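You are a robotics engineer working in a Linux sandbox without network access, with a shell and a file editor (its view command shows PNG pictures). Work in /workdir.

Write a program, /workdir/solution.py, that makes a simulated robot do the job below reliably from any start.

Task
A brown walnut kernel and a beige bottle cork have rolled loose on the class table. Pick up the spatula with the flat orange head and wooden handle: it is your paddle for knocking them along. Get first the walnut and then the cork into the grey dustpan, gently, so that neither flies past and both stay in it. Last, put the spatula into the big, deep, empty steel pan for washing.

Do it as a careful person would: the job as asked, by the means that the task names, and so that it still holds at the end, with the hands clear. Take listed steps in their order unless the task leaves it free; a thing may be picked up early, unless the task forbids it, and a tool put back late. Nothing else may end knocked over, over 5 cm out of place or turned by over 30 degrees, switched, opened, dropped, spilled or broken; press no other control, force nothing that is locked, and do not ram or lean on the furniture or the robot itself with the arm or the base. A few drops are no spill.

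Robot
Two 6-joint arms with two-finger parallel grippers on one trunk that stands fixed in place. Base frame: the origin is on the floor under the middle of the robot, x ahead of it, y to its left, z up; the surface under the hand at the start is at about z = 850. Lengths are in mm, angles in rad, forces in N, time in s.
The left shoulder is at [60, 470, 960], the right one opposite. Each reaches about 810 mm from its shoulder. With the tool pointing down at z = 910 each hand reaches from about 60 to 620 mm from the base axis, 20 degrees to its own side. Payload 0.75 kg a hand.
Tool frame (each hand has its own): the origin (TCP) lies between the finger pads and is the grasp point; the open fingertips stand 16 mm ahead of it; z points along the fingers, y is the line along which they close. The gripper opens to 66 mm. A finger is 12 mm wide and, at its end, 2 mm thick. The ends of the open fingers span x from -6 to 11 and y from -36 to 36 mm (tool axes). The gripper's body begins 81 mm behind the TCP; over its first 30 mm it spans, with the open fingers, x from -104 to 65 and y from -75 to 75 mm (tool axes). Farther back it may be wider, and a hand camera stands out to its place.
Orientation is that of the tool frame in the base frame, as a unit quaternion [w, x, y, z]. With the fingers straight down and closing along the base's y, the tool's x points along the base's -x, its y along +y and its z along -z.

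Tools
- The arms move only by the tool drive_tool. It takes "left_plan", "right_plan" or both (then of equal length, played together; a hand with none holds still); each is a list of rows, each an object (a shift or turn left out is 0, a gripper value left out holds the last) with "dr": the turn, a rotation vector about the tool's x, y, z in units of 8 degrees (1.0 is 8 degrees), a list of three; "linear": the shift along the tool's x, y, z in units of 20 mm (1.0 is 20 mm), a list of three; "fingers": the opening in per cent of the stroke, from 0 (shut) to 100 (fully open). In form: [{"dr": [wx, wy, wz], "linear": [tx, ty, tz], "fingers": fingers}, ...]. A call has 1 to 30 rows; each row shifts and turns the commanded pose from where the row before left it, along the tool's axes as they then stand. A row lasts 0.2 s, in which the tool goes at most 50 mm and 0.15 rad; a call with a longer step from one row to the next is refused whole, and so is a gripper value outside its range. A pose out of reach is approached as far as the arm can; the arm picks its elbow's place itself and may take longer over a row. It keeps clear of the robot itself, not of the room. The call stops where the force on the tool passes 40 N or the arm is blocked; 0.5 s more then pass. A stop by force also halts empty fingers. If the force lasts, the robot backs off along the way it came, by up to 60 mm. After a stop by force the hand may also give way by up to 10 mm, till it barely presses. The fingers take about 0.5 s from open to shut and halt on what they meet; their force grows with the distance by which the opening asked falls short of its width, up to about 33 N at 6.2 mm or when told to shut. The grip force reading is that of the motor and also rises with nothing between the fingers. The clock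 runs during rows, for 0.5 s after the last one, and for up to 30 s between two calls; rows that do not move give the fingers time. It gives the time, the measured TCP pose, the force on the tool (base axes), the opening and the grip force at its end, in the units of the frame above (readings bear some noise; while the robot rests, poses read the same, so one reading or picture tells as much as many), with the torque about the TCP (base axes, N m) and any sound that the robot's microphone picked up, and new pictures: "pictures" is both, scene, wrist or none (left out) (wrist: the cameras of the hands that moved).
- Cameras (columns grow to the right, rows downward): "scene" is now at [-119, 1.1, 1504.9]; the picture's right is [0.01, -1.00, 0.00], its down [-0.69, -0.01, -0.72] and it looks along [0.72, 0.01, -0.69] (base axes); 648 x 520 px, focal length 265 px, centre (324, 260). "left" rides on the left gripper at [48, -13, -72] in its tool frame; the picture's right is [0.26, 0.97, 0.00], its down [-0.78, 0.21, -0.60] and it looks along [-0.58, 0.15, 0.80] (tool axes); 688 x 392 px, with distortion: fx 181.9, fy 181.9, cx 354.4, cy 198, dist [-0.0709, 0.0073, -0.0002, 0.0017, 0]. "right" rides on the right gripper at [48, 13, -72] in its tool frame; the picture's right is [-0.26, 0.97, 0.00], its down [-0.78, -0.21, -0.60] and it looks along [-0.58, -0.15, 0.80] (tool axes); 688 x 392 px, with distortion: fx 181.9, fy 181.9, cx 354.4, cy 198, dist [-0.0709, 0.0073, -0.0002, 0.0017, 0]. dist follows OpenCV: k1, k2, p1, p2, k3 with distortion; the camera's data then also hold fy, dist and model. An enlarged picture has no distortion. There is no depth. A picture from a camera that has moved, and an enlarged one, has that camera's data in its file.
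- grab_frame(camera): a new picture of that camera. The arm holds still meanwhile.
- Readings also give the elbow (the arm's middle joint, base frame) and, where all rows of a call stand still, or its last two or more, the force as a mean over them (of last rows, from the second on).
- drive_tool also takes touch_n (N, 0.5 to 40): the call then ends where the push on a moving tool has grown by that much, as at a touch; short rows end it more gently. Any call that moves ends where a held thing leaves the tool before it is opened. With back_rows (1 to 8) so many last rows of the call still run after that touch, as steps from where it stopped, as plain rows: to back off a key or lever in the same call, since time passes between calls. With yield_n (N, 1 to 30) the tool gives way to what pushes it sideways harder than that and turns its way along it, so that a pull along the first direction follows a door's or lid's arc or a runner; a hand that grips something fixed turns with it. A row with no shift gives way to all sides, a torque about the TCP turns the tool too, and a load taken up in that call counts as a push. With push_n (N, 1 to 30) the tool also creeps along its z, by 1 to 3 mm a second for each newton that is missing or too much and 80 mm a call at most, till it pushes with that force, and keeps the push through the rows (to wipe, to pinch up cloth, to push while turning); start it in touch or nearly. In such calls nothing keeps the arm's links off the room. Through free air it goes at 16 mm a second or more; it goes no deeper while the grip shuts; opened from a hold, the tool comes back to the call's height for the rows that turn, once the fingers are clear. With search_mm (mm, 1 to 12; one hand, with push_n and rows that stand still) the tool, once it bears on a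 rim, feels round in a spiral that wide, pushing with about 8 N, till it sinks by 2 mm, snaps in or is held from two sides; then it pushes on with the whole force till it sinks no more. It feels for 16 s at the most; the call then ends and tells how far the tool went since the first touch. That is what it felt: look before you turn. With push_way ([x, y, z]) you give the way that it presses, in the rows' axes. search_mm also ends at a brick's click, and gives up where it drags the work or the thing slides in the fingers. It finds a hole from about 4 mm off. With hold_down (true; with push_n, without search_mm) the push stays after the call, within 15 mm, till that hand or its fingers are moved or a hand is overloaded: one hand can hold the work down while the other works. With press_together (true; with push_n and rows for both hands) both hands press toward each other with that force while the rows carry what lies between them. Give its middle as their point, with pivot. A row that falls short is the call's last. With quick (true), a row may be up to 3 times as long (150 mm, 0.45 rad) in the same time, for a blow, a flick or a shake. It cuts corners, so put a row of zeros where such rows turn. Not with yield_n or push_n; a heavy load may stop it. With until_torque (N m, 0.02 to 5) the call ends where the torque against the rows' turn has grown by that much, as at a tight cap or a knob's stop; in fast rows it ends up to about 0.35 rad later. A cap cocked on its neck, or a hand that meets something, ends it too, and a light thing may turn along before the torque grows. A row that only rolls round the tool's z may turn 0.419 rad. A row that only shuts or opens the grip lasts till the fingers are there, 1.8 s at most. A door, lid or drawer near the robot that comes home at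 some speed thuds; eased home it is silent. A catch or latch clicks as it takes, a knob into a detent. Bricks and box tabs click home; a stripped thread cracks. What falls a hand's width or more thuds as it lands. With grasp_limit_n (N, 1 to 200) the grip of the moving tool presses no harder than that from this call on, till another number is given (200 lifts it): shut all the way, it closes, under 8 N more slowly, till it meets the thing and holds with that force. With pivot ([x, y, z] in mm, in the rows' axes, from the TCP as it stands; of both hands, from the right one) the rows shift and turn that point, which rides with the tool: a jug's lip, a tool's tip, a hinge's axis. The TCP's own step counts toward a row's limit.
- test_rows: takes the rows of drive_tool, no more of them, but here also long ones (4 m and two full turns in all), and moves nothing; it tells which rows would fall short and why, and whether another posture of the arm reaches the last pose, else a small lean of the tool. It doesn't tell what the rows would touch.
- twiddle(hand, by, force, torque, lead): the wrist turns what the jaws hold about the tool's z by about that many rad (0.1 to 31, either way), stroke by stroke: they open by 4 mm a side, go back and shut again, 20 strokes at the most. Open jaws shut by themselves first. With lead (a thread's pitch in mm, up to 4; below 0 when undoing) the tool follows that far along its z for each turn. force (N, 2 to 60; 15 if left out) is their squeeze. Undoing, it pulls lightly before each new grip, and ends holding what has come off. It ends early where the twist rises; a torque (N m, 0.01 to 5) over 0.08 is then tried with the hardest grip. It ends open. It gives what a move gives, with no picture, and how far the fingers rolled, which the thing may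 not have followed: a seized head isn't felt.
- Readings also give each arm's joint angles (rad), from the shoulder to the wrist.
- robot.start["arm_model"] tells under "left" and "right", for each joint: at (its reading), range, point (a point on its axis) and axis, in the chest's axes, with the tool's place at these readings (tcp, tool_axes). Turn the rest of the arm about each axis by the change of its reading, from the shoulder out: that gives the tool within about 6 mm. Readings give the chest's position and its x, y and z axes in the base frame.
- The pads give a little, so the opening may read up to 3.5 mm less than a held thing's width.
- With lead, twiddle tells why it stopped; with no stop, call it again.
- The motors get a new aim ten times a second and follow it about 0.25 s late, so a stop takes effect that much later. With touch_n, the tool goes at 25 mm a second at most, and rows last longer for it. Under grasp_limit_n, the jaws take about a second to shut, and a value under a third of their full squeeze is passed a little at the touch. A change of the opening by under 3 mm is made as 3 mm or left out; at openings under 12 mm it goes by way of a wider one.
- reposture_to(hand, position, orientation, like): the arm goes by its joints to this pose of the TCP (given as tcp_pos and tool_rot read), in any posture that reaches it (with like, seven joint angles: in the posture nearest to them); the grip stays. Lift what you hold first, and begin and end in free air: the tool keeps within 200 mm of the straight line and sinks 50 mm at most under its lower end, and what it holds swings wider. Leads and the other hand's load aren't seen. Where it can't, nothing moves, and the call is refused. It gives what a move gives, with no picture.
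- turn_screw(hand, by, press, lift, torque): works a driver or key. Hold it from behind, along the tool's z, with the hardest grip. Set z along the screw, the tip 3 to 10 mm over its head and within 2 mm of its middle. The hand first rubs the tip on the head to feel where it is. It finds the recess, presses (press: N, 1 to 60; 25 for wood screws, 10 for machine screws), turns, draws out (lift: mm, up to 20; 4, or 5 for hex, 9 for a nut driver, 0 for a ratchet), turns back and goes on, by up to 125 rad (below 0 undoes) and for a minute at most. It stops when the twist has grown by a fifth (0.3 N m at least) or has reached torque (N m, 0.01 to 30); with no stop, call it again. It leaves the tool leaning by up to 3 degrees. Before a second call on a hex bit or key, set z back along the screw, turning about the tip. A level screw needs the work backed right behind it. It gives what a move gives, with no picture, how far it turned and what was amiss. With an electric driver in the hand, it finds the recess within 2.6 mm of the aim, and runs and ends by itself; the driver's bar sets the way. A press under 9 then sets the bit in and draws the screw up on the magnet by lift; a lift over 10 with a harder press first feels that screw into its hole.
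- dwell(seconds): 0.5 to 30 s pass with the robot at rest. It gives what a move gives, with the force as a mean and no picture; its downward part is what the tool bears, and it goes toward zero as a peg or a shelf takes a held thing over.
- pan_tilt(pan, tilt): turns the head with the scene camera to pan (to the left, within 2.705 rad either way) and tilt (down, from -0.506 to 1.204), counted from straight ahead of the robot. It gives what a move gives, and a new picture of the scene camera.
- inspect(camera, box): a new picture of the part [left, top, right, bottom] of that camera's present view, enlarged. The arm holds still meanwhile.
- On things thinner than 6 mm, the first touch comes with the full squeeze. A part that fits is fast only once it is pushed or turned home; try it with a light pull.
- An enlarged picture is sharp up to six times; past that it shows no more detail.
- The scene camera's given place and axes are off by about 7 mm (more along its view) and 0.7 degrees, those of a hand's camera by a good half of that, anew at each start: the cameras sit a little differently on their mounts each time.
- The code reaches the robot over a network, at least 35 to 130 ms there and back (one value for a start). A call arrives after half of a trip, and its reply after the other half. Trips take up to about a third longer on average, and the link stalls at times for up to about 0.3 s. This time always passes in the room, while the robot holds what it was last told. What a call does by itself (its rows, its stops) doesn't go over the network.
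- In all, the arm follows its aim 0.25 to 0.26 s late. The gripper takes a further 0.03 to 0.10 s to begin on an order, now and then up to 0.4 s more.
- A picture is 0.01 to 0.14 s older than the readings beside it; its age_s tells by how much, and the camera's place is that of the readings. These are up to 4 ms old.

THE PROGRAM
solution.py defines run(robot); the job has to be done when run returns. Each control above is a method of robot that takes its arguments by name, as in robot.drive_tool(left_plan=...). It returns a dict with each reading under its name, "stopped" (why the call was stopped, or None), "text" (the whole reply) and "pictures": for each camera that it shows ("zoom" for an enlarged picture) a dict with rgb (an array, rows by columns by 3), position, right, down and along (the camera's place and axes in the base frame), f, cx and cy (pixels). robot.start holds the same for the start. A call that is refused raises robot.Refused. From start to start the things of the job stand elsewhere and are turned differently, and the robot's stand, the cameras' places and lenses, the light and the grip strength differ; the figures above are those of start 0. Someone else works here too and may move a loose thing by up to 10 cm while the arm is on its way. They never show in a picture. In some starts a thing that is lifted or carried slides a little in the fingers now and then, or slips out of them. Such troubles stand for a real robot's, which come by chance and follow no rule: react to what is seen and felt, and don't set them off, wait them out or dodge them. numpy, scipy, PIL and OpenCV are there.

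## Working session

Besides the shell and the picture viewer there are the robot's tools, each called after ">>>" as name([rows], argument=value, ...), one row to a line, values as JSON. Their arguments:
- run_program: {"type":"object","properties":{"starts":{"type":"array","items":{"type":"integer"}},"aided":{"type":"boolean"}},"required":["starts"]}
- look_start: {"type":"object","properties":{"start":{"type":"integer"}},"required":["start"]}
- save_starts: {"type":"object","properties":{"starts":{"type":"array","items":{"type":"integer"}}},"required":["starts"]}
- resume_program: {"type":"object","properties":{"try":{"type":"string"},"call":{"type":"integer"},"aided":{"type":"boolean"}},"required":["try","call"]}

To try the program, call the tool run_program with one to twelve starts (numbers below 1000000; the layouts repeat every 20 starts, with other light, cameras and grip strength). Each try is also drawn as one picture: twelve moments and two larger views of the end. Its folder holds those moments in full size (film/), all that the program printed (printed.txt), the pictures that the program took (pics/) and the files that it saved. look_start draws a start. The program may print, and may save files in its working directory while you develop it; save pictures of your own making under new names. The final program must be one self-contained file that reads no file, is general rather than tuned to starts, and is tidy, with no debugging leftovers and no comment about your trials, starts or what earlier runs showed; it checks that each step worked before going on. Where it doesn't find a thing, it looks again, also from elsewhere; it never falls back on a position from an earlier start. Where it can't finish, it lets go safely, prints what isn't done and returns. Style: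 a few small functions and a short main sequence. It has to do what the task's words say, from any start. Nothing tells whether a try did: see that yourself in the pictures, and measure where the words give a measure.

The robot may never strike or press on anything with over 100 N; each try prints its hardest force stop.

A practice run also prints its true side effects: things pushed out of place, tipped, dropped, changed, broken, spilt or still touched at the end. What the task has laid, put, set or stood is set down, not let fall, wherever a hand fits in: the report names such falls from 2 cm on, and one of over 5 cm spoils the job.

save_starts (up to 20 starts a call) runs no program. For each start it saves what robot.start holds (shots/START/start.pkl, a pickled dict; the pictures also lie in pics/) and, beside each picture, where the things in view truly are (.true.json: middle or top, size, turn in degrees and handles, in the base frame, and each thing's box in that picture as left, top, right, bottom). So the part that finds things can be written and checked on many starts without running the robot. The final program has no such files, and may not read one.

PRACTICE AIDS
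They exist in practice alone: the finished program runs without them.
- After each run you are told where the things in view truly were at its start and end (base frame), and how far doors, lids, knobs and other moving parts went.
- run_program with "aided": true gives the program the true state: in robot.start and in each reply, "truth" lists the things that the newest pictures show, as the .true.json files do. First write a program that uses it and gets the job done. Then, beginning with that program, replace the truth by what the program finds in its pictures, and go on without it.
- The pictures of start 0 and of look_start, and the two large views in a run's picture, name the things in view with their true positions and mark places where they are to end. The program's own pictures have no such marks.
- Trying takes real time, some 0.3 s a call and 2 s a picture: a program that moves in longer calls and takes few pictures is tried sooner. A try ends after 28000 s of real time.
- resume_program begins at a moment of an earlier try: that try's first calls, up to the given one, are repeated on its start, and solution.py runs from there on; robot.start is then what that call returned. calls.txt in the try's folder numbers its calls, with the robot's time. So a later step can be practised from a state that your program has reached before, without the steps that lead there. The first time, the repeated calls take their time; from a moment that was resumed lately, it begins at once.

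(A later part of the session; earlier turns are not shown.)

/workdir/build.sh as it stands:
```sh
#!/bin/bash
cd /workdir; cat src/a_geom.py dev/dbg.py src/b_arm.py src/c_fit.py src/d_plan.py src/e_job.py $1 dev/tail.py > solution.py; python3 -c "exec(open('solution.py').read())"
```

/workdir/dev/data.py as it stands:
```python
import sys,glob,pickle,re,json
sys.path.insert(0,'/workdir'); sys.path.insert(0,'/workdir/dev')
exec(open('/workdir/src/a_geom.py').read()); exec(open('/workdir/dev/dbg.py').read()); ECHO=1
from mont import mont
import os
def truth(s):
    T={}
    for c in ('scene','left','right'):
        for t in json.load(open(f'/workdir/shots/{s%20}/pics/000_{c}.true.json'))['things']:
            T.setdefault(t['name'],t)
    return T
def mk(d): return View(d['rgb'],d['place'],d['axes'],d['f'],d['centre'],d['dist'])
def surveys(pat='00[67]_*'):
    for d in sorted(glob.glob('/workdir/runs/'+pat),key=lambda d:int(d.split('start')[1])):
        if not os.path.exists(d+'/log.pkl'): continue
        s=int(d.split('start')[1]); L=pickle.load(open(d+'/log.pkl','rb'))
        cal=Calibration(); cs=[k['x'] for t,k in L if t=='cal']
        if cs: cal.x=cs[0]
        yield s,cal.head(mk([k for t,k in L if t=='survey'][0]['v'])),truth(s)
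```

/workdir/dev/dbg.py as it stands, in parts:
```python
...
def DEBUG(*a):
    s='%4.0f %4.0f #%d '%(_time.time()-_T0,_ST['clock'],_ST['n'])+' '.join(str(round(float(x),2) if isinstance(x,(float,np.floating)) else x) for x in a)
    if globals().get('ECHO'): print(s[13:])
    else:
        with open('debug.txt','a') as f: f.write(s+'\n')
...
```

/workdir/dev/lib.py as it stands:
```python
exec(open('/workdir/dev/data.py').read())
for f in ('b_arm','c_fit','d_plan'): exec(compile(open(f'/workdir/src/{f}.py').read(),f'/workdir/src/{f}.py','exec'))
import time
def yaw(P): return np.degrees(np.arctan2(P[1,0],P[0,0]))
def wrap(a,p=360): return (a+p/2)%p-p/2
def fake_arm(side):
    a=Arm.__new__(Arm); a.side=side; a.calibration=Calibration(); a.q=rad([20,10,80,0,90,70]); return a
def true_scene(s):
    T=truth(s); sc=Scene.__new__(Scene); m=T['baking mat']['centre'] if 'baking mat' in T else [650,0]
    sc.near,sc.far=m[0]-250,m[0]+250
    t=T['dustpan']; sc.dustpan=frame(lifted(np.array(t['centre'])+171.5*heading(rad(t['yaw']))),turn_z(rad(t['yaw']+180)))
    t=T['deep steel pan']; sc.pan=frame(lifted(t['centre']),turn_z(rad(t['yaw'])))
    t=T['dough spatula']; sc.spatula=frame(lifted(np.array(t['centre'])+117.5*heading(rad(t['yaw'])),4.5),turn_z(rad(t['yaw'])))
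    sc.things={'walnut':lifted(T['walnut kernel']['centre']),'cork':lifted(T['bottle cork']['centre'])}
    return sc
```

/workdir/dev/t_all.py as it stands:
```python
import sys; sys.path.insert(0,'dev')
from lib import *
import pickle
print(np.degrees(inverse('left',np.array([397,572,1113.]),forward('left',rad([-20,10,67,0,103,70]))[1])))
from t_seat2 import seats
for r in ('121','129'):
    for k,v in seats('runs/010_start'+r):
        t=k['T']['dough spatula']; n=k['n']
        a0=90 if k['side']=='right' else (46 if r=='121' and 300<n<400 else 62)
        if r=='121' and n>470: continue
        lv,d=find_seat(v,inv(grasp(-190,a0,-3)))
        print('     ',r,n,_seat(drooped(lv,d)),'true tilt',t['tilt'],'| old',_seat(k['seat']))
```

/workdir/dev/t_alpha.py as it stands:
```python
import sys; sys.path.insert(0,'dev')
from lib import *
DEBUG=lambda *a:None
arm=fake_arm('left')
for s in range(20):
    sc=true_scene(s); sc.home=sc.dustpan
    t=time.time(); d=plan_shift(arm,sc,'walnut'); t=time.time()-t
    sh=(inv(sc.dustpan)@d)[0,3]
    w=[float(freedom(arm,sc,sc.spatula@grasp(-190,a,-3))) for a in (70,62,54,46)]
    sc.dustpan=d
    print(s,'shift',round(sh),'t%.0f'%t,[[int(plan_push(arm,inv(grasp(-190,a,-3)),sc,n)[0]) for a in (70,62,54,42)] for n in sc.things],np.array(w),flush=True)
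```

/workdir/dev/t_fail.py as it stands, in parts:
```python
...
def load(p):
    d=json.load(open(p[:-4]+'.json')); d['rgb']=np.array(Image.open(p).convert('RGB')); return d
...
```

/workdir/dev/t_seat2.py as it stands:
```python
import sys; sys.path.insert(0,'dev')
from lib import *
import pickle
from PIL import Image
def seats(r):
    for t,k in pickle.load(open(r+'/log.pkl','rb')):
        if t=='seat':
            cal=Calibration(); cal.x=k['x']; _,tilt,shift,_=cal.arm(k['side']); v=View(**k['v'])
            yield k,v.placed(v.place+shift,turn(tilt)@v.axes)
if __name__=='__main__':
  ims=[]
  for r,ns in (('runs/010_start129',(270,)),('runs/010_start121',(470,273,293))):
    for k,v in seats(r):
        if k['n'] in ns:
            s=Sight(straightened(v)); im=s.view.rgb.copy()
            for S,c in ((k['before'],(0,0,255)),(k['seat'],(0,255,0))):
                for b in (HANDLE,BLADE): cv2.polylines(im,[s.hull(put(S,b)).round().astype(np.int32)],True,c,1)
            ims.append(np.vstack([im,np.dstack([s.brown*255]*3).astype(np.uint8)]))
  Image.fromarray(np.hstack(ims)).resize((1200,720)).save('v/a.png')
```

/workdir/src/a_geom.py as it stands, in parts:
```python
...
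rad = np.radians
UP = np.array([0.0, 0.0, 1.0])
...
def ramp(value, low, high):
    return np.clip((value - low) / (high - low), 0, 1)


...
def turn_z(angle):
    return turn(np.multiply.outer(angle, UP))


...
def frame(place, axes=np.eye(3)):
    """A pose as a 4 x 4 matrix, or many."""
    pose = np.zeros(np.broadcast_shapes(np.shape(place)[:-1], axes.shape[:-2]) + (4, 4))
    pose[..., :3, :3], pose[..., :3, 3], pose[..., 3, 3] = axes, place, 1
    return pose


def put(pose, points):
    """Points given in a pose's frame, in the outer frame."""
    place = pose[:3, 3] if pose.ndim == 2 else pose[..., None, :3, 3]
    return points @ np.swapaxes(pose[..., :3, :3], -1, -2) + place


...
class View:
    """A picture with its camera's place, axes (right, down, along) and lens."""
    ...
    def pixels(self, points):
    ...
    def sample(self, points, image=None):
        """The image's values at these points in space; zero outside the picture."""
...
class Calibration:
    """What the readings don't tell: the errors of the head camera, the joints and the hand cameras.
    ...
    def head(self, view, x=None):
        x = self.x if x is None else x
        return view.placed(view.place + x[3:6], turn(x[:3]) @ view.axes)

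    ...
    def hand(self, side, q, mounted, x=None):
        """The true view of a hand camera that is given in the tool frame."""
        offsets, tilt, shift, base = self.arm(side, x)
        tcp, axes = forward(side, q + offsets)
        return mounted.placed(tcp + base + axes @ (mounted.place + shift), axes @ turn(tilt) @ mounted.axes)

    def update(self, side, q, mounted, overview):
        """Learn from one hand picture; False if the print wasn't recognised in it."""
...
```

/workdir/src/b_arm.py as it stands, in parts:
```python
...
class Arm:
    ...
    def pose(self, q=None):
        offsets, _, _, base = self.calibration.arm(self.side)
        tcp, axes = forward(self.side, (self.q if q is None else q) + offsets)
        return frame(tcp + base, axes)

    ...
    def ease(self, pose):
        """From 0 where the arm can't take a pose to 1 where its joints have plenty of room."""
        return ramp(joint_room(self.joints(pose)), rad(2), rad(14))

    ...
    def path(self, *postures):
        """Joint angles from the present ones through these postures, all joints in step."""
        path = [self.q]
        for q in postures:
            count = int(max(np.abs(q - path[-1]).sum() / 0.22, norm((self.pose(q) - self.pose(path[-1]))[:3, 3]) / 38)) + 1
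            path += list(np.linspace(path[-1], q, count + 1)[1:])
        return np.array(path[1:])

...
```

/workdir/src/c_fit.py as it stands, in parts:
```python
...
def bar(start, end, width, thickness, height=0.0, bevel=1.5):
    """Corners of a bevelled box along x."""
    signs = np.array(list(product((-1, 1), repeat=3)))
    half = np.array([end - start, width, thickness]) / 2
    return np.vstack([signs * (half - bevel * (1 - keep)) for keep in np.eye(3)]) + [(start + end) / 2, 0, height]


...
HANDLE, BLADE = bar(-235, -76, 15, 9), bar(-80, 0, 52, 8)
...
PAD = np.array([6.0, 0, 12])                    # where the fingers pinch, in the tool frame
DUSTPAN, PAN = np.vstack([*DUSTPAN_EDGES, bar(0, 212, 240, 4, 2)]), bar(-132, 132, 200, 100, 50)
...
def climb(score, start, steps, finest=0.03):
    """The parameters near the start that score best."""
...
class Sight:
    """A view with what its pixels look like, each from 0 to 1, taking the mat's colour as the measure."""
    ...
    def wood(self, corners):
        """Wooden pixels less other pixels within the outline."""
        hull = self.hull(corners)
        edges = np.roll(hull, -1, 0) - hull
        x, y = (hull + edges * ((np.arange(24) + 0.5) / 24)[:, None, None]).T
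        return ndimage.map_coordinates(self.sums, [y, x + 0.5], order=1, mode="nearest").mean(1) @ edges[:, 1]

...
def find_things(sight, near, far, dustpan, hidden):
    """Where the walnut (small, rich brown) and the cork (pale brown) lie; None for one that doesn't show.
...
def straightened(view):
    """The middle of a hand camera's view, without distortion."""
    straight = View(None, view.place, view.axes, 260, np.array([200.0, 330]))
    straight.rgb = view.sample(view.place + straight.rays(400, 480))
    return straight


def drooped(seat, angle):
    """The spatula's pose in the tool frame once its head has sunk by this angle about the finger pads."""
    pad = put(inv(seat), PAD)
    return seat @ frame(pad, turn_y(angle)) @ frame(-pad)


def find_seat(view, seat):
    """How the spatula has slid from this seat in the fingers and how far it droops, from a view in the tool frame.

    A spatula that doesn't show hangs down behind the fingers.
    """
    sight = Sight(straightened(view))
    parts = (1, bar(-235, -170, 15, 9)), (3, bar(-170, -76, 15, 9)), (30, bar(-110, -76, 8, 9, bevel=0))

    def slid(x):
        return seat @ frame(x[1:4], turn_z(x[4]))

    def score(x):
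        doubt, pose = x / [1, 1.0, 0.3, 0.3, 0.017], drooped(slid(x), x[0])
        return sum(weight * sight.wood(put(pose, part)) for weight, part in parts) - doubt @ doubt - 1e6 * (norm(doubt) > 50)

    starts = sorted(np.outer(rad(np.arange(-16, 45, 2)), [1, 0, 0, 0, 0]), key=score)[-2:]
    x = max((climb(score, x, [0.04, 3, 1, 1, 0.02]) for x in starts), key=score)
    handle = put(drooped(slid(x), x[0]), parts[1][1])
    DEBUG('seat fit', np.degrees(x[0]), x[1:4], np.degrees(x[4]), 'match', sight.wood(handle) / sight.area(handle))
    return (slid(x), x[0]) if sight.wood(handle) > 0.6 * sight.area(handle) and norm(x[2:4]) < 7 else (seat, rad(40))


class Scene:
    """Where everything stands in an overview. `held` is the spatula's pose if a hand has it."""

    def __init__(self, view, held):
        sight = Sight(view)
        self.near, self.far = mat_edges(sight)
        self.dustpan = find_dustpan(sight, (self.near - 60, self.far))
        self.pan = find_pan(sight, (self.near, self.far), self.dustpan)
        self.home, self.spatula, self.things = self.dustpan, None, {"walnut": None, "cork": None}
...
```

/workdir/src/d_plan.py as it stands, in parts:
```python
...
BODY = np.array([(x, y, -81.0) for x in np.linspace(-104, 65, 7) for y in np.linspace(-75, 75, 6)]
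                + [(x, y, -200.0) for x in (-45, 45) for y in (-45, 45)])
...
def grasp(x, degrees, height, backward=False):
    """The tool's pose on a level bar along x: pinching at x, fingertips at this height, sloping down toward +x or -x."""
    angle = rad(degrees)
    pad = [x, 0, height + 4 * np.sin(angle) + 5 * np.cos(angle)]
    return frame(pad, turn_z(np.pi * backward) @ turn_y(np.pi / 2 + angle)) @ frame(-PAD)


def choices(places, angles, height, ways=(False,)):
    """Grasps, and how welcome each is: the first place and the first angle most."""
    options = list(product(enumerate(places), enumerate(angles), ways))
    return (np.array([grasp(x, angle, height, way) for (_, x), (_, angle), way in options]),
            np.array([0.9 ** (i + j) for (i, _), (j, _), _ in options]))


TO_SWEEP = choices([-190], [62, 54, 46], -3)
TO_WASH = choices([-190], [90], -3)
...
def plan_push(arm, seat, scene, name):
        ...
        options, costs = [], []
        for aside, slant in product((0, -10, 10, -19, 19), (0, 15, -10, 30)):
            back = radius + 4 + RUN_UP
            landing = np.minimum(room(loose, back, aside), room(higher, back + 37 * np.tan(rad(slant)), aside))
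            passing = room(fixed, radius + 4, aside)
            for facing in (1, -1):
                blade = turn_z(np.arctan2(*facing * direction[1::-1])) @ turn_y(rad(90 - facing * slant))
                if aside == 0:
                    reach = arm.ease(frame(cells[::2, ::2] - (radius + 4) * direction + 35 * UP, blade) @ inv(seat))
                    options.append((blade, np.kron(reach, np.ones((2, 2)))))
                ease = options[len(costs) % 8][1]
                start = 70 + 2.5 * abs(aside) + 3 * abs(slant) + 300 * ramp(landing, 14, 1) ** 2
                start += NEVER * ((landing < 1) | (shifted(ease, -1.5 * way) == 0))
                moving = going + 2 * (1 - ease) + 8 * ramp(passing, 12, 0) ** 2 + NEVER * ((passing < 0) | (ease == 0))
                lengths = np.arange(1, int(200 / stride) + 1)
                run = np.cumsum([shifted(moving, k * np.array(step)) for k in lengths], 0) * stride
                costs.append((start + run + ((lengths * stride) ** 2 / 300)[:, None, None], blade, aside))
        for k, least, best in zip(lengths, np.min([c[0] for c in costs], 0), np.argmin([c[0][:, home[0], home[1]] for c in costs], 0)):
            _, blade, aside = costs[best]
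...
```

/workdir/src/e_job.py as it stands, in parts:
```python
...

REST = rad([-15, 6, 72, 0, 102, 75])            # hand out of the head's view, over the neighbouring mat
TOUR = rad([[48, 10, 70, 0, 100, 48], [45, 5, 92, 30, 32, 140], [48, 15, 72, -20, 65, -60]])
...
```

```bash
cd /workdir && python3 - <<'E'
def sub(path,pairs):
    s=open(path).read()
    for a,b in pairs:
        assert s.count(a)==1,(path,a,s.count(a))
        s=s.replace(a,b)
    open(path,'w').write(s)
sub('src/d_plan.py',[("TO_SWEEP = choices([-190], [62, 54, 46], -3)","TO_SWEEP = choices([-190], [70, 62, 54], -3)"),
("""                    reach = arm.ease(frame(cells[::2, ::2] - (radius + 4) * direction + 35 * UP, blade) @ inv(seat))
""","""                    reach = arm.ease(frame(cells[::2, ::2] - (radius + 4) * direction + 35 * UP, blade) @ inv(seat))
                    reach *= put(frame(0 * UP, blade) @ inv(seat), BODY)[:, 2].min() > 103       # the hand passes over everything
""")])
sub('src/e_job.py',[("REST = rad([-15, 6, 72, 0, 102, 75]) ","REST = rad([-17, 0, 80, 0, 100, 73]) ")])
E
sed -i 's/^DEBUG=lambda \*a:None/import lib; lib.DEBUG=lambda *a:None/' dev/t_alpha.py; sed -i 's/^from lib import \*/from lib import *; from lib import _seat/' dev/t_all.py; python3 dev/t_all.py 2>&1 | tail -n +2| paste - - | cut -c1-200 & python3 dev/t_alpha.py > /tmp/alpha.txt; wait; cat /tmp/alpha.txt
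```

```text
seat fit 6.05 [ 4.9 -0.4 -1.2] -0.22 match 0.97	      121 81 angle 56.0 pad [-194.9   -0.4    4. ] true tilt 38 | old angle 56.0 pad [-194.9   -0.4    4.1]
seat fit 11.66 [12.6  2.  -1.4] 0.39 match 0.88	      121 99 angle 50.3 pad [-202.6   -0.6    4.3] true tilt 43 | old angle 50.9 pad [-201.7   -1.     5.3]
seat fit 11.83 [12.4  1.6 -1.2] 0.33 match 0.89	      121 119 angle 50.2 pad [-202.4   -0.5    4.1] true tilt 44 | old angle 50.3 pad [-206.3   -0.8    5.1]
seat fit 19.91 [12.1  4.2 -0.8] 0.89 match 0.88	      121 145 angle 42.1 pad [-202.2   -1.     3.7] true tilt 51 | old angle 42.4 pad [-207.    -1.4    4.9]
seat fit 22.8 [ 9.7  5.4 -0.9] 1.15 match 0.89	      121 173 angle 39.2 pad [-199.7   -1.4    3.8] true tilt 53 | old angle 39.3 pad [-207.2   -1.6    4.6]
seat fit 19.89 [11.7  4.1 -0.8] 0.82 match 0.89	      121 204 angle 42.1 pad [-201.8   -1.2    3.7] true tilt 50 | old angle 42.1 pad [-207.    -1.5    4.5]
seat fit 23.51 [ 8.5  5.6 -2.6] 0.88 match 0.89	      121 244 angle 38.5 pad [-198.6   -2.6    5.5] true tilt 54 | old angle 37.9 pad [-207.4   -1.7    4.8]
seat fit 50.54 [-42.   -1.6   7.6] -8.6 match 0.15	      121 273 angle 22.0 pad [-190.     0.     2.9] true tilt 72 | old angle 11.3 pad [-136.6  -18.6   -5.1]
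seat fit 49.73 [-43.2  -2.2   6.8] -8.0 match 0.1	      121 293 angle 22.0 pad [-190.     0.     2.9] true tilt 65 | old angle 28.2 pad [-205.   -13.6    6.3]
seat fit 4.62 [ 2.6  3.6 -1.9] 0.66 match 0.89	      121 320 angle 41.4 pad [-192.7   -1.4    5.3] true tilt 52 | old angle 41.4 pad [-192.6   -1.4    5.3]
seat fit 8.67 [ 2.6  5.3 -2.2] 1.08 match 0.91	      121 338 angle 37.3 pad [-192.7   -1.7    5.5] true tilt 55 | old angle 37.4 pad [-193.    -1.7    5.6]
seat fit 11.49 [ 8.1  6.2 -1.2] 1.43 match 0.89	      121 358 angle 34.5 pad [-198.2   -1.2    4.5] true tilt 57 | old angle 35.1 pad [-201.2   -1.5    5.5]
seat fit 13.54 [ 8.2  6.8 -2. ] 1.34 match 0.85	      121 386 angle 6.0 pad [-190.     0.     3.4] true tilt 60 | old angle 32.1 pad [-203.9   -2.     5.7]
seat fit 3.26 [ 1.4 -0.5 -0.2] -0.38 match 0.97	      121 408 angle 58.7 pad [-191.4   -0.8    3.1] true tilt 35 | old angle 58.8 pad [-191.4   -0.8    3.1]
seat fit 5.84 [ 4.  -0.4 -0.2] -0.36 match 0.96	      121 443 angle 56.2 pad [-194.    -0.8    3.1] true tilt 37 | old angle 56.4 pad [-194.1   -1.     3.6]
seat fit -18.8 [-43.9   7.    1.4] 2.19 match 0.84	      121 470 angle 50.0 pad [-190.    0.    1.] true tilt 2 | old angle 94.3 pad [-70.   -7.5 -38. ]
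seat fit 0.35 [-1.3 -1.1 -1.4] -0.51 match 0.98	      129 28 angle 61.6 pad [-188.7   -0.6    4.3] true tilt 29 | old angle 61.7 pad [-188.7   -0.6    4.3]
seat fit 1.32 [-1.3 -1.3 -1.5] -0.48 match 0.99	      129 49 angle 60.7 pad [-188.7   -0.3    4.4] true tilt 30 | old angle 60.7 pad [-188.7   -0.3    4.5]
seat fit 1.23 [-1.  -1.1 -1.7] -0.42 match 0.99	      129 90 angle 60.8 pad [-189.    -0.3    4.6] true tilt 30 | old angle 60.8 pad [-189.1   -0.3    4.8]
seat fit 1.6 [-1.  -1.1 -1.7] -0.42 match 0.99	      129 111 angle 60.4 pad [-189.    -0.2    4.6] true tilt 30 | old angle 60.6 pad [-189.2   -0.3    4.9]
seat fit 1.56 [-1.  -1.  -1.8] -0.4 match 0.99	      129 128 angle 60.4 pad [-189.    -0.3    4.7] true tilt 30 | old angle 60.7 pad [-189.2   -0.4    5.1]
seat fit 1.53 [-0.7 -0.8 -1.9] -0.36 match 0.99	      129 145 angle 60.5 pad [-189.3   -0.4    4.8] true tilt 30 | old angle 60.7 pad [-189.5   -0.5    5.2]
seat fit 1.08 [-0.4 -0.9 -2.2] -0.38 match 0.99	      129 170 angle 60.9 pad [-189.6   -0.3    5.1] true tilt 29 | old angle 61.0 pad [-189.8   -0.4    5.4]
seat fit 0.69 [-0.2 -1.  -2.3] -0.39 match 0.99	      129 194 angle 61.3 pad [-189.8   -0.3    5.2] true tilt 29 | old angle 61.5 pad [-190.1   -0.4    5.6]
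seat fit 0.71 [-0.2 -0.8 -2.3] -0.36 match 0.99	      129 229 angle 61.3 pad [-189.8   -0.4    5.2] true tilt 29 | old angle 61.4 pad [-190.    -0.4    5.5]
seat fit -25.23 [-45.8   5.3  -2.8] 2.14 match 0.79	      129 270 angle 115.2 pad [-144.3    0.1    3.8] true tilt 1 | old angle 112.8 pad [-86.5  -5.9 -43.6]
0 shift 0 t7 [[763, 763, 763, 763], [1038, 1063, 1048, 3000]] [1.  1.  1.  0.4]
1 shift 0 t2 [[620, 620, 593, 598], [918, 918, 915, 918]] [0. 0. 0. 0.]
2 shift 0 t9 [[697, 697, 696, 696], [909, 909, 906, 908]] [0. 0. 0. 0.]
3 shift 0 t3 [[413, 413, 413, 413], [717, 717, 716, 716]] [0.6 1.  1.  1. ]
4 shift 0 t2 [[682, 681, 681, 681], [763, 751, 739, 739]] [1.  1.  1.  0.6]
5 shift 200 t13 [[1031, 1061, 1084, 1238], [890, 920, 943, 1055]] [1. 1. 1. 1.]
6 shift 0 t10 [[715, 715, 715, 715], [1146, 1138, 1115, 1125]] [1. 1. 1. 1.]
7 shift 200 t14 [[610, 610, 593, 610], [1076, 1075, 1100, 1129]] [1.  1.  0.8 0. ]
8 shift 80 t7 [[763, 754, 804, 852], [1118, 1157, 1112, 1388]] [0. 0. 0. 0.]
9 shift 0 t2 [[544, 544, 544, 544], [838, 838, 786, 808]] [1. 1. 1. 1.]
10 shift 0 t2 [[491, 484, 481, 479], [842, 842, 872, 872]] [1.  1.  1.  0.7]
11 shift 0 t2 [[623, 623, 623, 623], [695, 695, 692, 697]] [0. 0. 0. 0.]
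12 shift 0 t2 [[427, 416, 412, 412], [1049, 1041, 1069, 1069]] [1.  1.  0.7 0.2]
13 shift 200 t14 [[1039, 1040, 1040, 1045], [883, 883, 898, 964]] [0. 0. 0. 0.]
14 shift 0 t7 [[780, 779, 779, 779], [1005, 948, 947, 977]] [0. 0. 0. 0.]
15 shift 80 t7 [[685, 685, 685, 685], [935, 935, 879, 887]] [0. 0. 0. 0.]
16 shift 0 t10 [[680, 672, 641, 641], [1062, 1055, 1043, 1074]] [1.  1.  0.9 0.3]
17 shift 120 t10 [[598, 598, 598, 598], [836, 836, 808, 832]] [1. 1. 1. 1.]
18 shift 120 t15 [[691, 691, 625, 655], [564, 564, 564, 564]] [1. 0. 0. 0.]
19 shift 0 t2 [[654, 646, 618, 636], [1096, 1057, 1129, 1157]] [0. 0. 0. 0.]
```

```bash
cd /workdir && cat dev/t_seat.py; ls runs; python3 - <<'E'
import pickle
L=pickle.load(open('runs/010_start129/log.pkl','rb'))
k=[k for t,k in L if t=='seat'][0]; print(k.keys()); print(k['T']['dough spatula'])
E
```

```text
exec(open('/workdir/dev/data.py').read()); exec(open('/workdir/src/c_fit.py').read())
for s in (49,69,89,109):
    H=[k for t,k in pickle.load(open(f'/workdir/runs/009_start{s}/log.pkl','rb')) if t=='hand']
    cal=Calibration(); out=[]
    for i,k in enumerate(H):
        if k['tag2'] not in('shut','down','hover','after') : continue
        cal.x=k['x']; m=mk(k['v']); off,tilt,shift,base=cal.arm('left')
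        x,q=find_seat(m.placed(m.place+shift,turn(tilt)@m.axes),np.array([rad(47),190,-1.5,0,0]))
        tcp,ax=forward('left',k['q']+off); P=frame(tcp+base,ax)@seated(*x); t=k['T']['dough spatula']
        out.append('%s a%.1f l%.0f o%.1f q%.2f z%.1f'%(k['tag2'][0],np.degrees(x[0]),x[1],x[2],q,put(P,bar(-80,0,52,8,0,0))[:,2].min()-t['foot_top_z'][0]))
    print(s,' | '.join(out))
002_start0
003_start0
003_start21
004_start0
004_start21
005_start0
006_start20
006_start21
006_start22
006_start23
006_start24
006_start25
006_start26
006_start27
006_start28
006_start29
006_start30
006_start31
007_start32
007_start33
007_start34
007_start35
007_start36
007_start37
007_start38
007_start39
009_start109
009_start49
009_start69
009_start89
010_start120
010_start121
010_start125
010_start129
dict_keys(['v', 'x', 'side', 'q', 'seat', 'before', 'T', 'n'])
{'name': 'dough spatula', 'centre': [439.0, 666.0, 1065.0], 'size': [235.0, 52.0, 9.0], 'yaw': 91.0, 'tilt': 29, 'foot_top_z': [1004.0, 1126.0]}
```

```bash
cd /workdir && python3 - <<'E'
s=open('src/c_fit.py').read()
a=s.index('def find_seat'); b=s.index('class Scene')
s=s[:a]+'''def find_seat(view, seat):
    """How the spatula has slid from this seat in the fingers and how far it droops, from a view in the tool frame.

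    A spatula that doesn't show hangs down behind the fingers.
    """
    sight, pad = Sight(straightened(view)), put(inv(seat), PAD)
    shaft = put(seat, bar(-170, -76, 15, 9))
    sight.sums *= 1 + WEIGHT * ramp(np.arange(len(sight.sums)) - sight.view.pixels(PAD)[1], 20, 80)[:, None]   # the far end shows small

    def slid(x):
        return seat @ frame(pad, turn_z(x[4])) @ frame(x[1:4] - pad)

    def score(x):
        doubt = x / [1, 1.0, 0.3, 0.3, 0.017]
        return sight.wood(put(drooped(slid(x), x[0]), HANDLE)) - doubt @ doubt

    starts = sorted(np.outer(rad(np.arange(-16, 45, 2)), [1, 0, 0, 0, 0]), key=score)[-2:]
    x = max((climb(score, x, [0.04, 3, 1, 1, 0.02]) for x in starts), key=score)
    shaft = put(drooped(slid(x), x[0]), np.outer(np.linspace(-135, -85, 20), [1, 0, 0]))
    match = sight.view.sample(shaft, sight.brown).mean()
    DEBUG('seat fit', np.degrees(x[0]), x[1:4], np.degrees(x[4]), 'match', match)
    return (slid(x), x[0]) if match > 0.6 and norm(x[2:4]) < 7 else (seat, rad(40))


'''+s[b:]
s=s.replace("    shaft = put(seat, bar(-170, -76, 15, 9))\n","")
open('src/c_fit.py','w').write(s)
E
cat > dev/t_all.py <<'E'
import sys; sys.path.insert(0,'dev')
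import lib
from lib import *; from lib import _seat
import pickle
from t_seat2 import seats
last=[]
lib.DEBUG=lambda *a:last.append(a)
for r in ('121','129','125'):
    for k,v in seats('runs/010_start'+r):
        t=k['T']['dough spatula']; n=k['n']
        a0=90 if k['side']=='right' else (46 if r=='121' and 300<n<400 else 62)
        if r=='121' and n>470 or r=='125' and n>58 or r=='129' and 90<n<200: continue
        arm=fake_arm(k['side']); arm.calibration.x=k['x']; out=[]
        for w in (4,12,30):
            lib.WEIGHT=w
            lv,d=find_seat(v,inv(grasp(-190,a0,-3))); S=drooped(lv,d); P=arm.pose(k['q'])@S
            e=(put(P,np.array([-117.5,0,0]))-t['centre'])@P[:3,:3]
            out.append('a%.1f l%.0f m%.2f da%.1f e%s'%(np.degrees(np.arctan2(-S[0,0],S[2,0])),-put(inv(S),PAD)[0],last[-1][-1],np.degrees(np.arcsin(abs(P[2,0])))-t['tilt'],e[::2]))
        print(r,n,' | '.join(out))
E
python3 dev/t_all.py
```

```text
121 81 a56.5 l195 m1.00 da-0.5 e[-3.8 -0.4] | a56.5 l195 m1.00 da-0.4 e[-3.9 -0.4] | a56.5 l195 m1.00 da-0.4 e[-4.  -0.3]
121 99 a50.1 l206 m1.00 da0.6 e[-1.4 -1.8] | a50.1 l206 m1.00 da0.6 e[-1.3 -1.8] | a50.3 l207 m1.00 da0.4 e[-0.6 -2.1]
121 119 a50.1 l206 m1.00 da0.1 e[-0.8 -2.4] | a50.1 l206 m1.00 da0.0 e[-0.7 -2.5] | a50.3 l206 m1.00 da-0.1 e[-0.1 -2.7]
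121 145 a42.2 l205 m1.00 da0.7 e[-3.1 -1.8] | a42.6 l205 m1.00 da0.4 e[-2.6 -1.3] | a42.7 l206 m1.00 da0.3 e[-2.  -1.5]
121 173 a40.1 l205 m1.00 da0.6 e[-2.4 -1.8] | a40.1 l205 m1.00 da0.6 e[-2.3 -1.8] | a40.1 l205 m1.00 da0.6 e[-2.2 -1.8]
121 204 a42.9 l206 m1.00 da1.0 e[-2.8 -1.4] | a42.9 l206 m1.00 da1.0 e[-2.6 -1.4] | a43.0 l206 m1.00 da0.9 e[-2.2 -1.5]
121 244 a38.2 l209 m1.00 da1.8 e[-6.8 -1.6] | a38.4 l209 m1.00 da1.7 e[-6.5 -1.5] | a38.4 l209 m1.00 da1.6 e[-6.5 -1.4]
121 273 a22.8 l206 m1.00 da-0.6 e[-12.2   0.5] | a22.8 l206 m1.00 da-0.6 e[-12.1   0.5] | a22.8 l206 m1.00 da-0.6 e[-12.2   0.5]
121 293 a22.3 l206 m1.00 da6.7 e[-19.6 -14.1] | a22.2 l205 m1.00 da6.8 e[-20.5 -14.3] | a22.1 l205 m1.00 da7.0 e[-20.5 -14.6]
121 320 a42.1 l193 m1.00 da0.1 e[-2.7 -2.4] | a42.1 l193 m1.00 da0.2 e[-2.8 -2.5] | a42.0 l193 m1.00 da0.2 e[-2.8 -2.6]
121 338 a38.5 l193 m1.00 da0.4 e[-0.9 -2.8] | a38.6 l193 m1.00 da0.3 e[-0.9 -2.7] | a38.6 l193 m1.00 da0.2 e[-0.9 -2.6]
121 358 a35.4 l202 m1.00 da1.7 e[-1.8 -4.5] | a36.4 l203 m1.00 da0.8 e[-1.1 -3. ] | a36.3 l203 m1.00 da0.8 e[-1.3 -3. ]
121 386 a31.7 l203 m1.00 da2.1 e[-3.6 -3.5] | a31.7 l203 m1.00 da2.1 e[-3.6 -3.5] | a31.7 l203 m1.00 da2.1 e[-3.6 -3.5]
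121 408 a59.6 l191 m1.00 da-0.4 e[-3.  1.] | a59.6 l191 m1.00 da-0.4 e[-3.  1.] | a59.6 l191 m1.00 da-0.4 e[-3.2  1.2]
121 443 a57.1 l194 m1.00 da-0.6 e[-0.8  0.7] | a56.7 l194 m1.00 da-0.2 e[-1.1  0.3] | a56.6 l194 m1.00 da-0.0 e[-1.3  0.2]
121 470 a90.2 l191 m1.00 da0.9 e[ 4.2 -0.1] | a88.4 l192 m1.00 da-0.9 e[4.9 1. ] | a86.6 l189 m1.00 da-1.3 e[2.1 1.4]
129 28 a62.4 l188 m1.00 da-0.6 e[-5.7  0.2] | a62.4 l189 m1.00 da-0.6 e[-5.6  0.2] | a62.4 l189 m1.00 da-0.6 e[-5.6  0.1]
129 49 a61.2 l189 m1.00 da0.1 e[-4.4 -2.9] | a61.3 l189 m1.00 da0.0 e[-4.4 -3. ] | a61.4 l188 m1.00 da-0.1 e[-4.6 -3. ]
129 90 a61.1 l189 m1.00 da-0.4 e[-5.   0.4] | a61.2 l189 m1.00 da-0.4 e[-5.   0.4] | a61.3 l189 m1.00 da-0.6 e[-5.2  0.5]
129 229 a61.9 l190 m1.00 da-0.7 e[-3.2 -0.5] | a61.7 l190 m1.00 da-0.5 e[-3.2 -1. ] | a62.0 l189 m1.00 da-0.7 e[-3.2 -0.5]
129 270 a89.7 l191 m1.00 da-0.3 e[-0.  -0.1] | a89.5 l191 m1.00 da-0.5 e[ 0.1 -0.2] | a89.5 l191 m1.00 da-0.6 e[ 0.3 -0.4]
125 54 a62.8 l192 m1.00 da-0.4 e[-2.   0.1] | a62.8 l192 m1.00 da-0.4 e[-2.2  0.4] | a22.0 l190 m1.00 da40.4 e[ 13.1 -51.6]
125 57 a62.2 l192 m1.00 da0.2 e[-3.1 -1. ] | a62.1 l192 m1.00 da0.4 e[-3.5 -0.8] | a60.1 l188 m1.00 da2.2 e[-7.   1.7]
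```

```bash
cd /workdir && sed -i 's/1 + WEIGHT \* ramp/1 + 4 * ramp/' src/c_fit.py && cat > dev/t_hand.py <<'E'
import sys; sys.path.insert(0,'dev')
import lib
from lib import *
import pickle,re
last=[]
lib.DEBUG=lambda *a:last.append(a)
for r in sys.argv[1:]:
    sc=None
    for t,k in pickle.load(open(r+'/log.pkl','rb')):
        if t=='scene': K=k
        if t not in('scene','sight'): continue
        cal=Calibration(); cal.x=k['x']; v=View(**k['v'])
        s=Sight(cal.head(v) if t=='scene' else straightened(cal.hand(k['side'],k['q'],v)))
        sc=Scene.__new__(Scene); vars(sc).update(K['s']); ref=dict(sc.things); sp=sc.spatula
        held=k.get('held') if 'held' in k else None
        sc.things={'walnut':None,'cork':None}; last.clear()
        hidden=[put(sc.pan,PAN)]+[put(p,b) for p in (sp,held) if p is not None for b in (HANDLE,BLADE)]
        f=find_things(s,sc.near,sc.far,sc.dustpan,hidden); out=[]
        for n in f:
            uv=s.view.pixels(ref[n]+8*UP); vis=(uv>10).all() and (uv<np.array(s.brown.shape[::-1])-10).all()
            c=[a[2] for a in last if a[1]==n]
            out.append('%s %s %s %s'%(n[0],'vis' if vis else '---','none' if f[n] is None else 'err%.0f'%norm(f[n]-ref[n]),c[0][:1 if t=='sight' else 2] if c else ''))
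        print(t,k['n'],k.get('side','')[:1],' | '.join(out))
E
python3 dev/t_hand.py runs/010_start129 runs/010_start121 > /tmp/o.txt; grep sight /tmp/o.txt | cut -c1-150; grep scene /tmp/o.txt | awk 'NR%4==0' | cut -c1-200
```

```text
sight 7 l w vis err3 [(262, 0.96, 0.0, 0.0, 1.5)] | c vis err3 [(409, 0.04, 0.01, 0.0, 3.1)]
sight 9 l w --- none [(242, 0.02, 0.11, 0.0, 5.8)] | c vis none [(242, 0.02, 0.11, 0.0, 4.8)]
sight 12 l w --- none [(2906, 1.0, 0.66, 0.0, 8.1)] | c --- none [(2906, 1.0, 0.66, 0.0, 7.5)]
sight 18 l w --- none [(10, 0.0, 0.35, 0.13, 13.7)] | c --- none [(10, 0.0, 0.35, 0.13, 15.4)]
sight 32 l w vis none [(137, 0.99, 0.38, 0.0, 4.4)] | c vis none [(137, 0.99, 0.38, 0.0, 8.2)]
sight 54 l w vis none [(1590, 0.92, 0.89, 0.0, 7.6)] | c vis none [(1590, 0.92, 0.89, 0.0, 7.5)]
sight 94 l w --- none [(120, 0.01, 0.43, 0.05, 7.5)] | c vis none [(120, 0.01, 0.43, 0.05, 7.6)]
sight 115 l w --- none [(235, 0.04, 0.39, 0.0, 6.2)] | c vis none [(235, 0.04, 0.39, 0.0, 5.5)]
sight 132 l w --- none [(212, 0.03, 0.42, 0.0, 6.5)] | c vis none [(212, 0.03, 0.42, 0.0, 5.9)]
sight 150 l w vis none [(411, 1.0, 1.0, 0.05, 6.8)] | c vis none [(2976, 0.86, 0.83, 0.0, 7.8)]
sight 175 l w vis none [(289, 1.0, 1.0, 0.11, 6.9)] | c vis none [(1922, 0.92, 0.91, 0.0, 7.8)]
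sight 199 l w vis none [(398, 1.0, 1.0, 0.0, 6.7)] | c vis none [(2376, 0.9, 0.84, 0.0, 7.6)]
sight 233 l w --- none [(1404, 0.99, 1.0, 0.02, 8.0)] | c --- none [(7871, 0.19, 0.48, 0.0, 7.9)]
sight 247 r w --- none [(514, 0.0, 0.35, 0.2, 6.5)] | c --- none [(514, 0.0, 0.35, 0.2, 4.1)]
sight 249 r w vis none [(1208, 0.0, 0.0, 0.0, 6.8)] | c vis err61 [(704, 0.46, 0.0, 0.0, 1.4)]
sight 252 r w vis none [(475, 0.96, 1.0, 0.05, 6.8)] | c vis err63 [(792, 0.32, 0.0, 0.0, 0.4)]
sight 258 r w --- none  | c --- none 
sight 274 r w --- none  | c --- none 
sight 288 r w --- none  | c --- none 
sight 7 l w vis err4 [(296, 0.93, 0.0, 0.0, 1.1)] | c vis none [(314, 0.03, 0.45, 0.0, 4.9)]
sight 9 l w vis err5 [(226, 0.87, 0.01, 0.0, 1.8)] | c vis none [(263, 0.0, 0.01, 0.0, 4.6)]
sight 12 l w --- none [(326, 0.01, 0.09, 0.0, 5.7)] | c vis none [(326, 0.01, 0.09, 0.0, 3.9)]
sight 18 r w --- none [(1644, 1.0, 1.0, 0.0, 8.3)] | c --- none [(1644, 1.0, 1.0, 0.0, 8.4)]
sight 20 r w vis err7 [(194, 0.76, 0.03, 0.0, 2.4)] | c vis err8 [(349, 0.15, 0.13, 0.02, 3.4)]
sight 23 r w vis err9 [(170, 0.72, 0.16, 0.0, 3.1)] | c vis none [(236, 0.04, 0.07, 0.03, 4.8)]
sight 30 r w --- none  | c --- none 
sight 36 l w --- none [(304, 1.0, 1.0, 0.11, 6.9)] | c --- none [(1139, 0.81, 1.0, 0.0, 7.5)]
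sight 38 l w vis err4 [(298, 0.92, 0.0, 0.0, 1.0)] | c vis none [(2709, 0.25, 0.17, 0.0, 3.9)]
sight 44 r w --- none  | c --- none 
sight 58 r w --- none [(3923, 0.22, 0.4, 0.0, 9.2)] | c --- none [(3923, 0.22, 0.4, 0.0, 5.6)]
sight 71 l w --- none [(3330, 0.01, 0.23, 0.0, 9.2)] | c --- none [(3330, 0.01, 0.23, 0.0, 5.0)]
sight 85 l w vis none [(10894, 0.83, 0.6, 0.0, 11.8)] | c vis none [(10894, 0.83, 0.6, 0.0, 9.9)]
sight 103 l w vis none [(81, 0.79, 0.5, 0.0, 6.2)] | c vis none [(6043, 0.54, 0.58, 0.0, 7.6)]
sight 124 l w vis none [(1459, 0.94, 0.88, 0.0, 7.4)] | c vis err0 [(438, 0.1, 0.06, 0.0, 2.8)]
sight 150 l w vis none [(971, 0.87, 0.83, 0.0, 6.3)] | c vis err0 [(395, 0.07, 0.06, 0.0, 3.2)]
sight 178 l w vis none [(139, 0.0, 0.0, 0.27, 7.2)] | c vis err0 [(384, 0.06, 0.05, 0.0, 3.3)]
sight 209 l w vis none [(1224, 0.89, 0.85, 0.0, 6.8)] | c vis err1 [(392, 0.05, 0.05, 0.0, 3.3)]
sight 250 l w vis none [(139, 0.0, 0.41, 0.06, 7.2)] | c vis none [(3546, 0.46, 0.29, 0.0, 5.1)]
sight 279 l w vis none [(2590, 0.4, 0.28, 0.0, 7.2)] | c vis err152 [(324, 0.24, 0.0, 0.02, 3.4)]
sight 297 l w --- none [(1032, 0.93, 1.0, 0.25, 7.8)] | c --- none [(395, 0.0, 1.0, 0.17, 7.7)]
sight 308 l w --- none [(243, 0.0, 1.0, 0.21, 9.1)] | c --- none [(243, 0.0, 1.0, 0.21, 8.5)]
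sight 325 l w vis none [(639, 1.0, 1.0, 0.02, 6.9)] | c vis none [(639, 1.0, 1.0, 0.02, 8.2)]
sight 342 l w vis none [(75, 0.03, 0.48, 0.0, 8.4)] | c vis none [(9954, 0.44, 0.3, 0.0, 8.3)]
sight 363 l w vis none [(1610, 1.0, 1.0, 0.0, 8.2)] | c vis err149 [(359, 0.31, 0.0, 0.0, 3.1)]
sight 390 l w --- none [(351, 0.0, 0.77, 0.06, 7.7)] | c --- none [(351, 0.0, 0.77, 0.06, 6.4)]
sight 401 l w --- none [(210, 0.0, 1.0, 0.0, 9.0)] | c --- none [(210, 0.0, 1.0, 0.0, 8.5)]
sight 413 l w vis none [(1400, 0.92, 0.89, 0.0, 7.3)] | c vis none [(1400, 0.92, 0.89, 0.0, 7.4)]
sight 447 l w vis err235 [(8, 0.0, 0.79, 0.0, 15.1)] | c vis err275 [(2122, 0.22, 0.3, 0.0, 3.5)]
sight 458 r w --- none  | c --- none 
scene 51  w vis err0 [(425, 1.0, 0.0, 0.0, 1.0), (525, 1.0, 1.0, 0.01, 6.8)] | c vis err0 [(662, 0.26, 0.0, 0.05, 1.2), (1009, 0.0, 0.3, 0.22, 3.6)]
scene 147  w vis err0 [(300, 0.69, 0.0, 0.0, 1.4), (548, 1.0, 1.0, 0.03, 6.8)] | c vis err0 [(699, 0.4, 0.03, 0.0, 1.1), (871, 0.0, 0.29, 0.21, 3.5)]
scene 245  w vis err0 [(545, 0.71, 0.0, 0.0, 1.5), (571, 1.0, 1.0, 0.03, 6.9)] | c vis err0 [(1183, 0.12, 0.0, 0.0, 1.5), (545, 0.71, 0.0, 0.0, 3.2)]
scene 5  w vis err0 [(389, 0.97, 0.0, 0.0, 0.8), (384, 0.0, 0.31, 0.22, 6.4)] | c vis err0 [(723, 0.24, 0.01, 0.0, 0.8), (539, 0.0, 0.36, 0.28, 4.5)]
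scene 41  w vis err0 [(397, 0.96, 0.0, 0.0, 0.7), (283, 0.0, 0.35, 0.25, 6.7)] | c vis err0 [(733, 0.25, 0.01, 0.0, 0.8), (433, 0.0, 0.34, 0.3, 4.9)]
scene 121  w vis err0 [(321, 0.9, 0.0, 0.0, 0.7), (328, 0.0, 0.36, 0.24, 6.6)] | c vis err0 [(746, 0.24, 0.01, 0.0, 0.8), (1038, 0.0, 0.49, 0.16, 4.2)]
scene 246  w vis err0 [(379, 0.38, 0.0, 0.0, 3.1), (368, 0.0, 0.33, 0.24, 6.5)] | c vis err0 [(751, 0.24, 0.0, 0.0, 0.7), (379, 0.38, 0.0, 0.0, 2.9)]
scene 322  w vis err0 [(376, 0.39, 0.0, 0.0, 3.1), (346, 0.0, 0.33, 0.24, 6.5)] | c vis err0 [(730, 0.24, 0.01, 0.0, 0.8), (376, 0.39, 0.0, 0.0, 3.0)]
scene 399  w vis err0 [(395, 0.39, 0.0, 0.0, 3.0), (374, 0.0, 0.32, 0.24, 6.5)] | c vis err0 [(1072, 0.19, 0.0, 0.0, 1.0), (395, 0.39, 0.0, 0.0, 2.8)]
```

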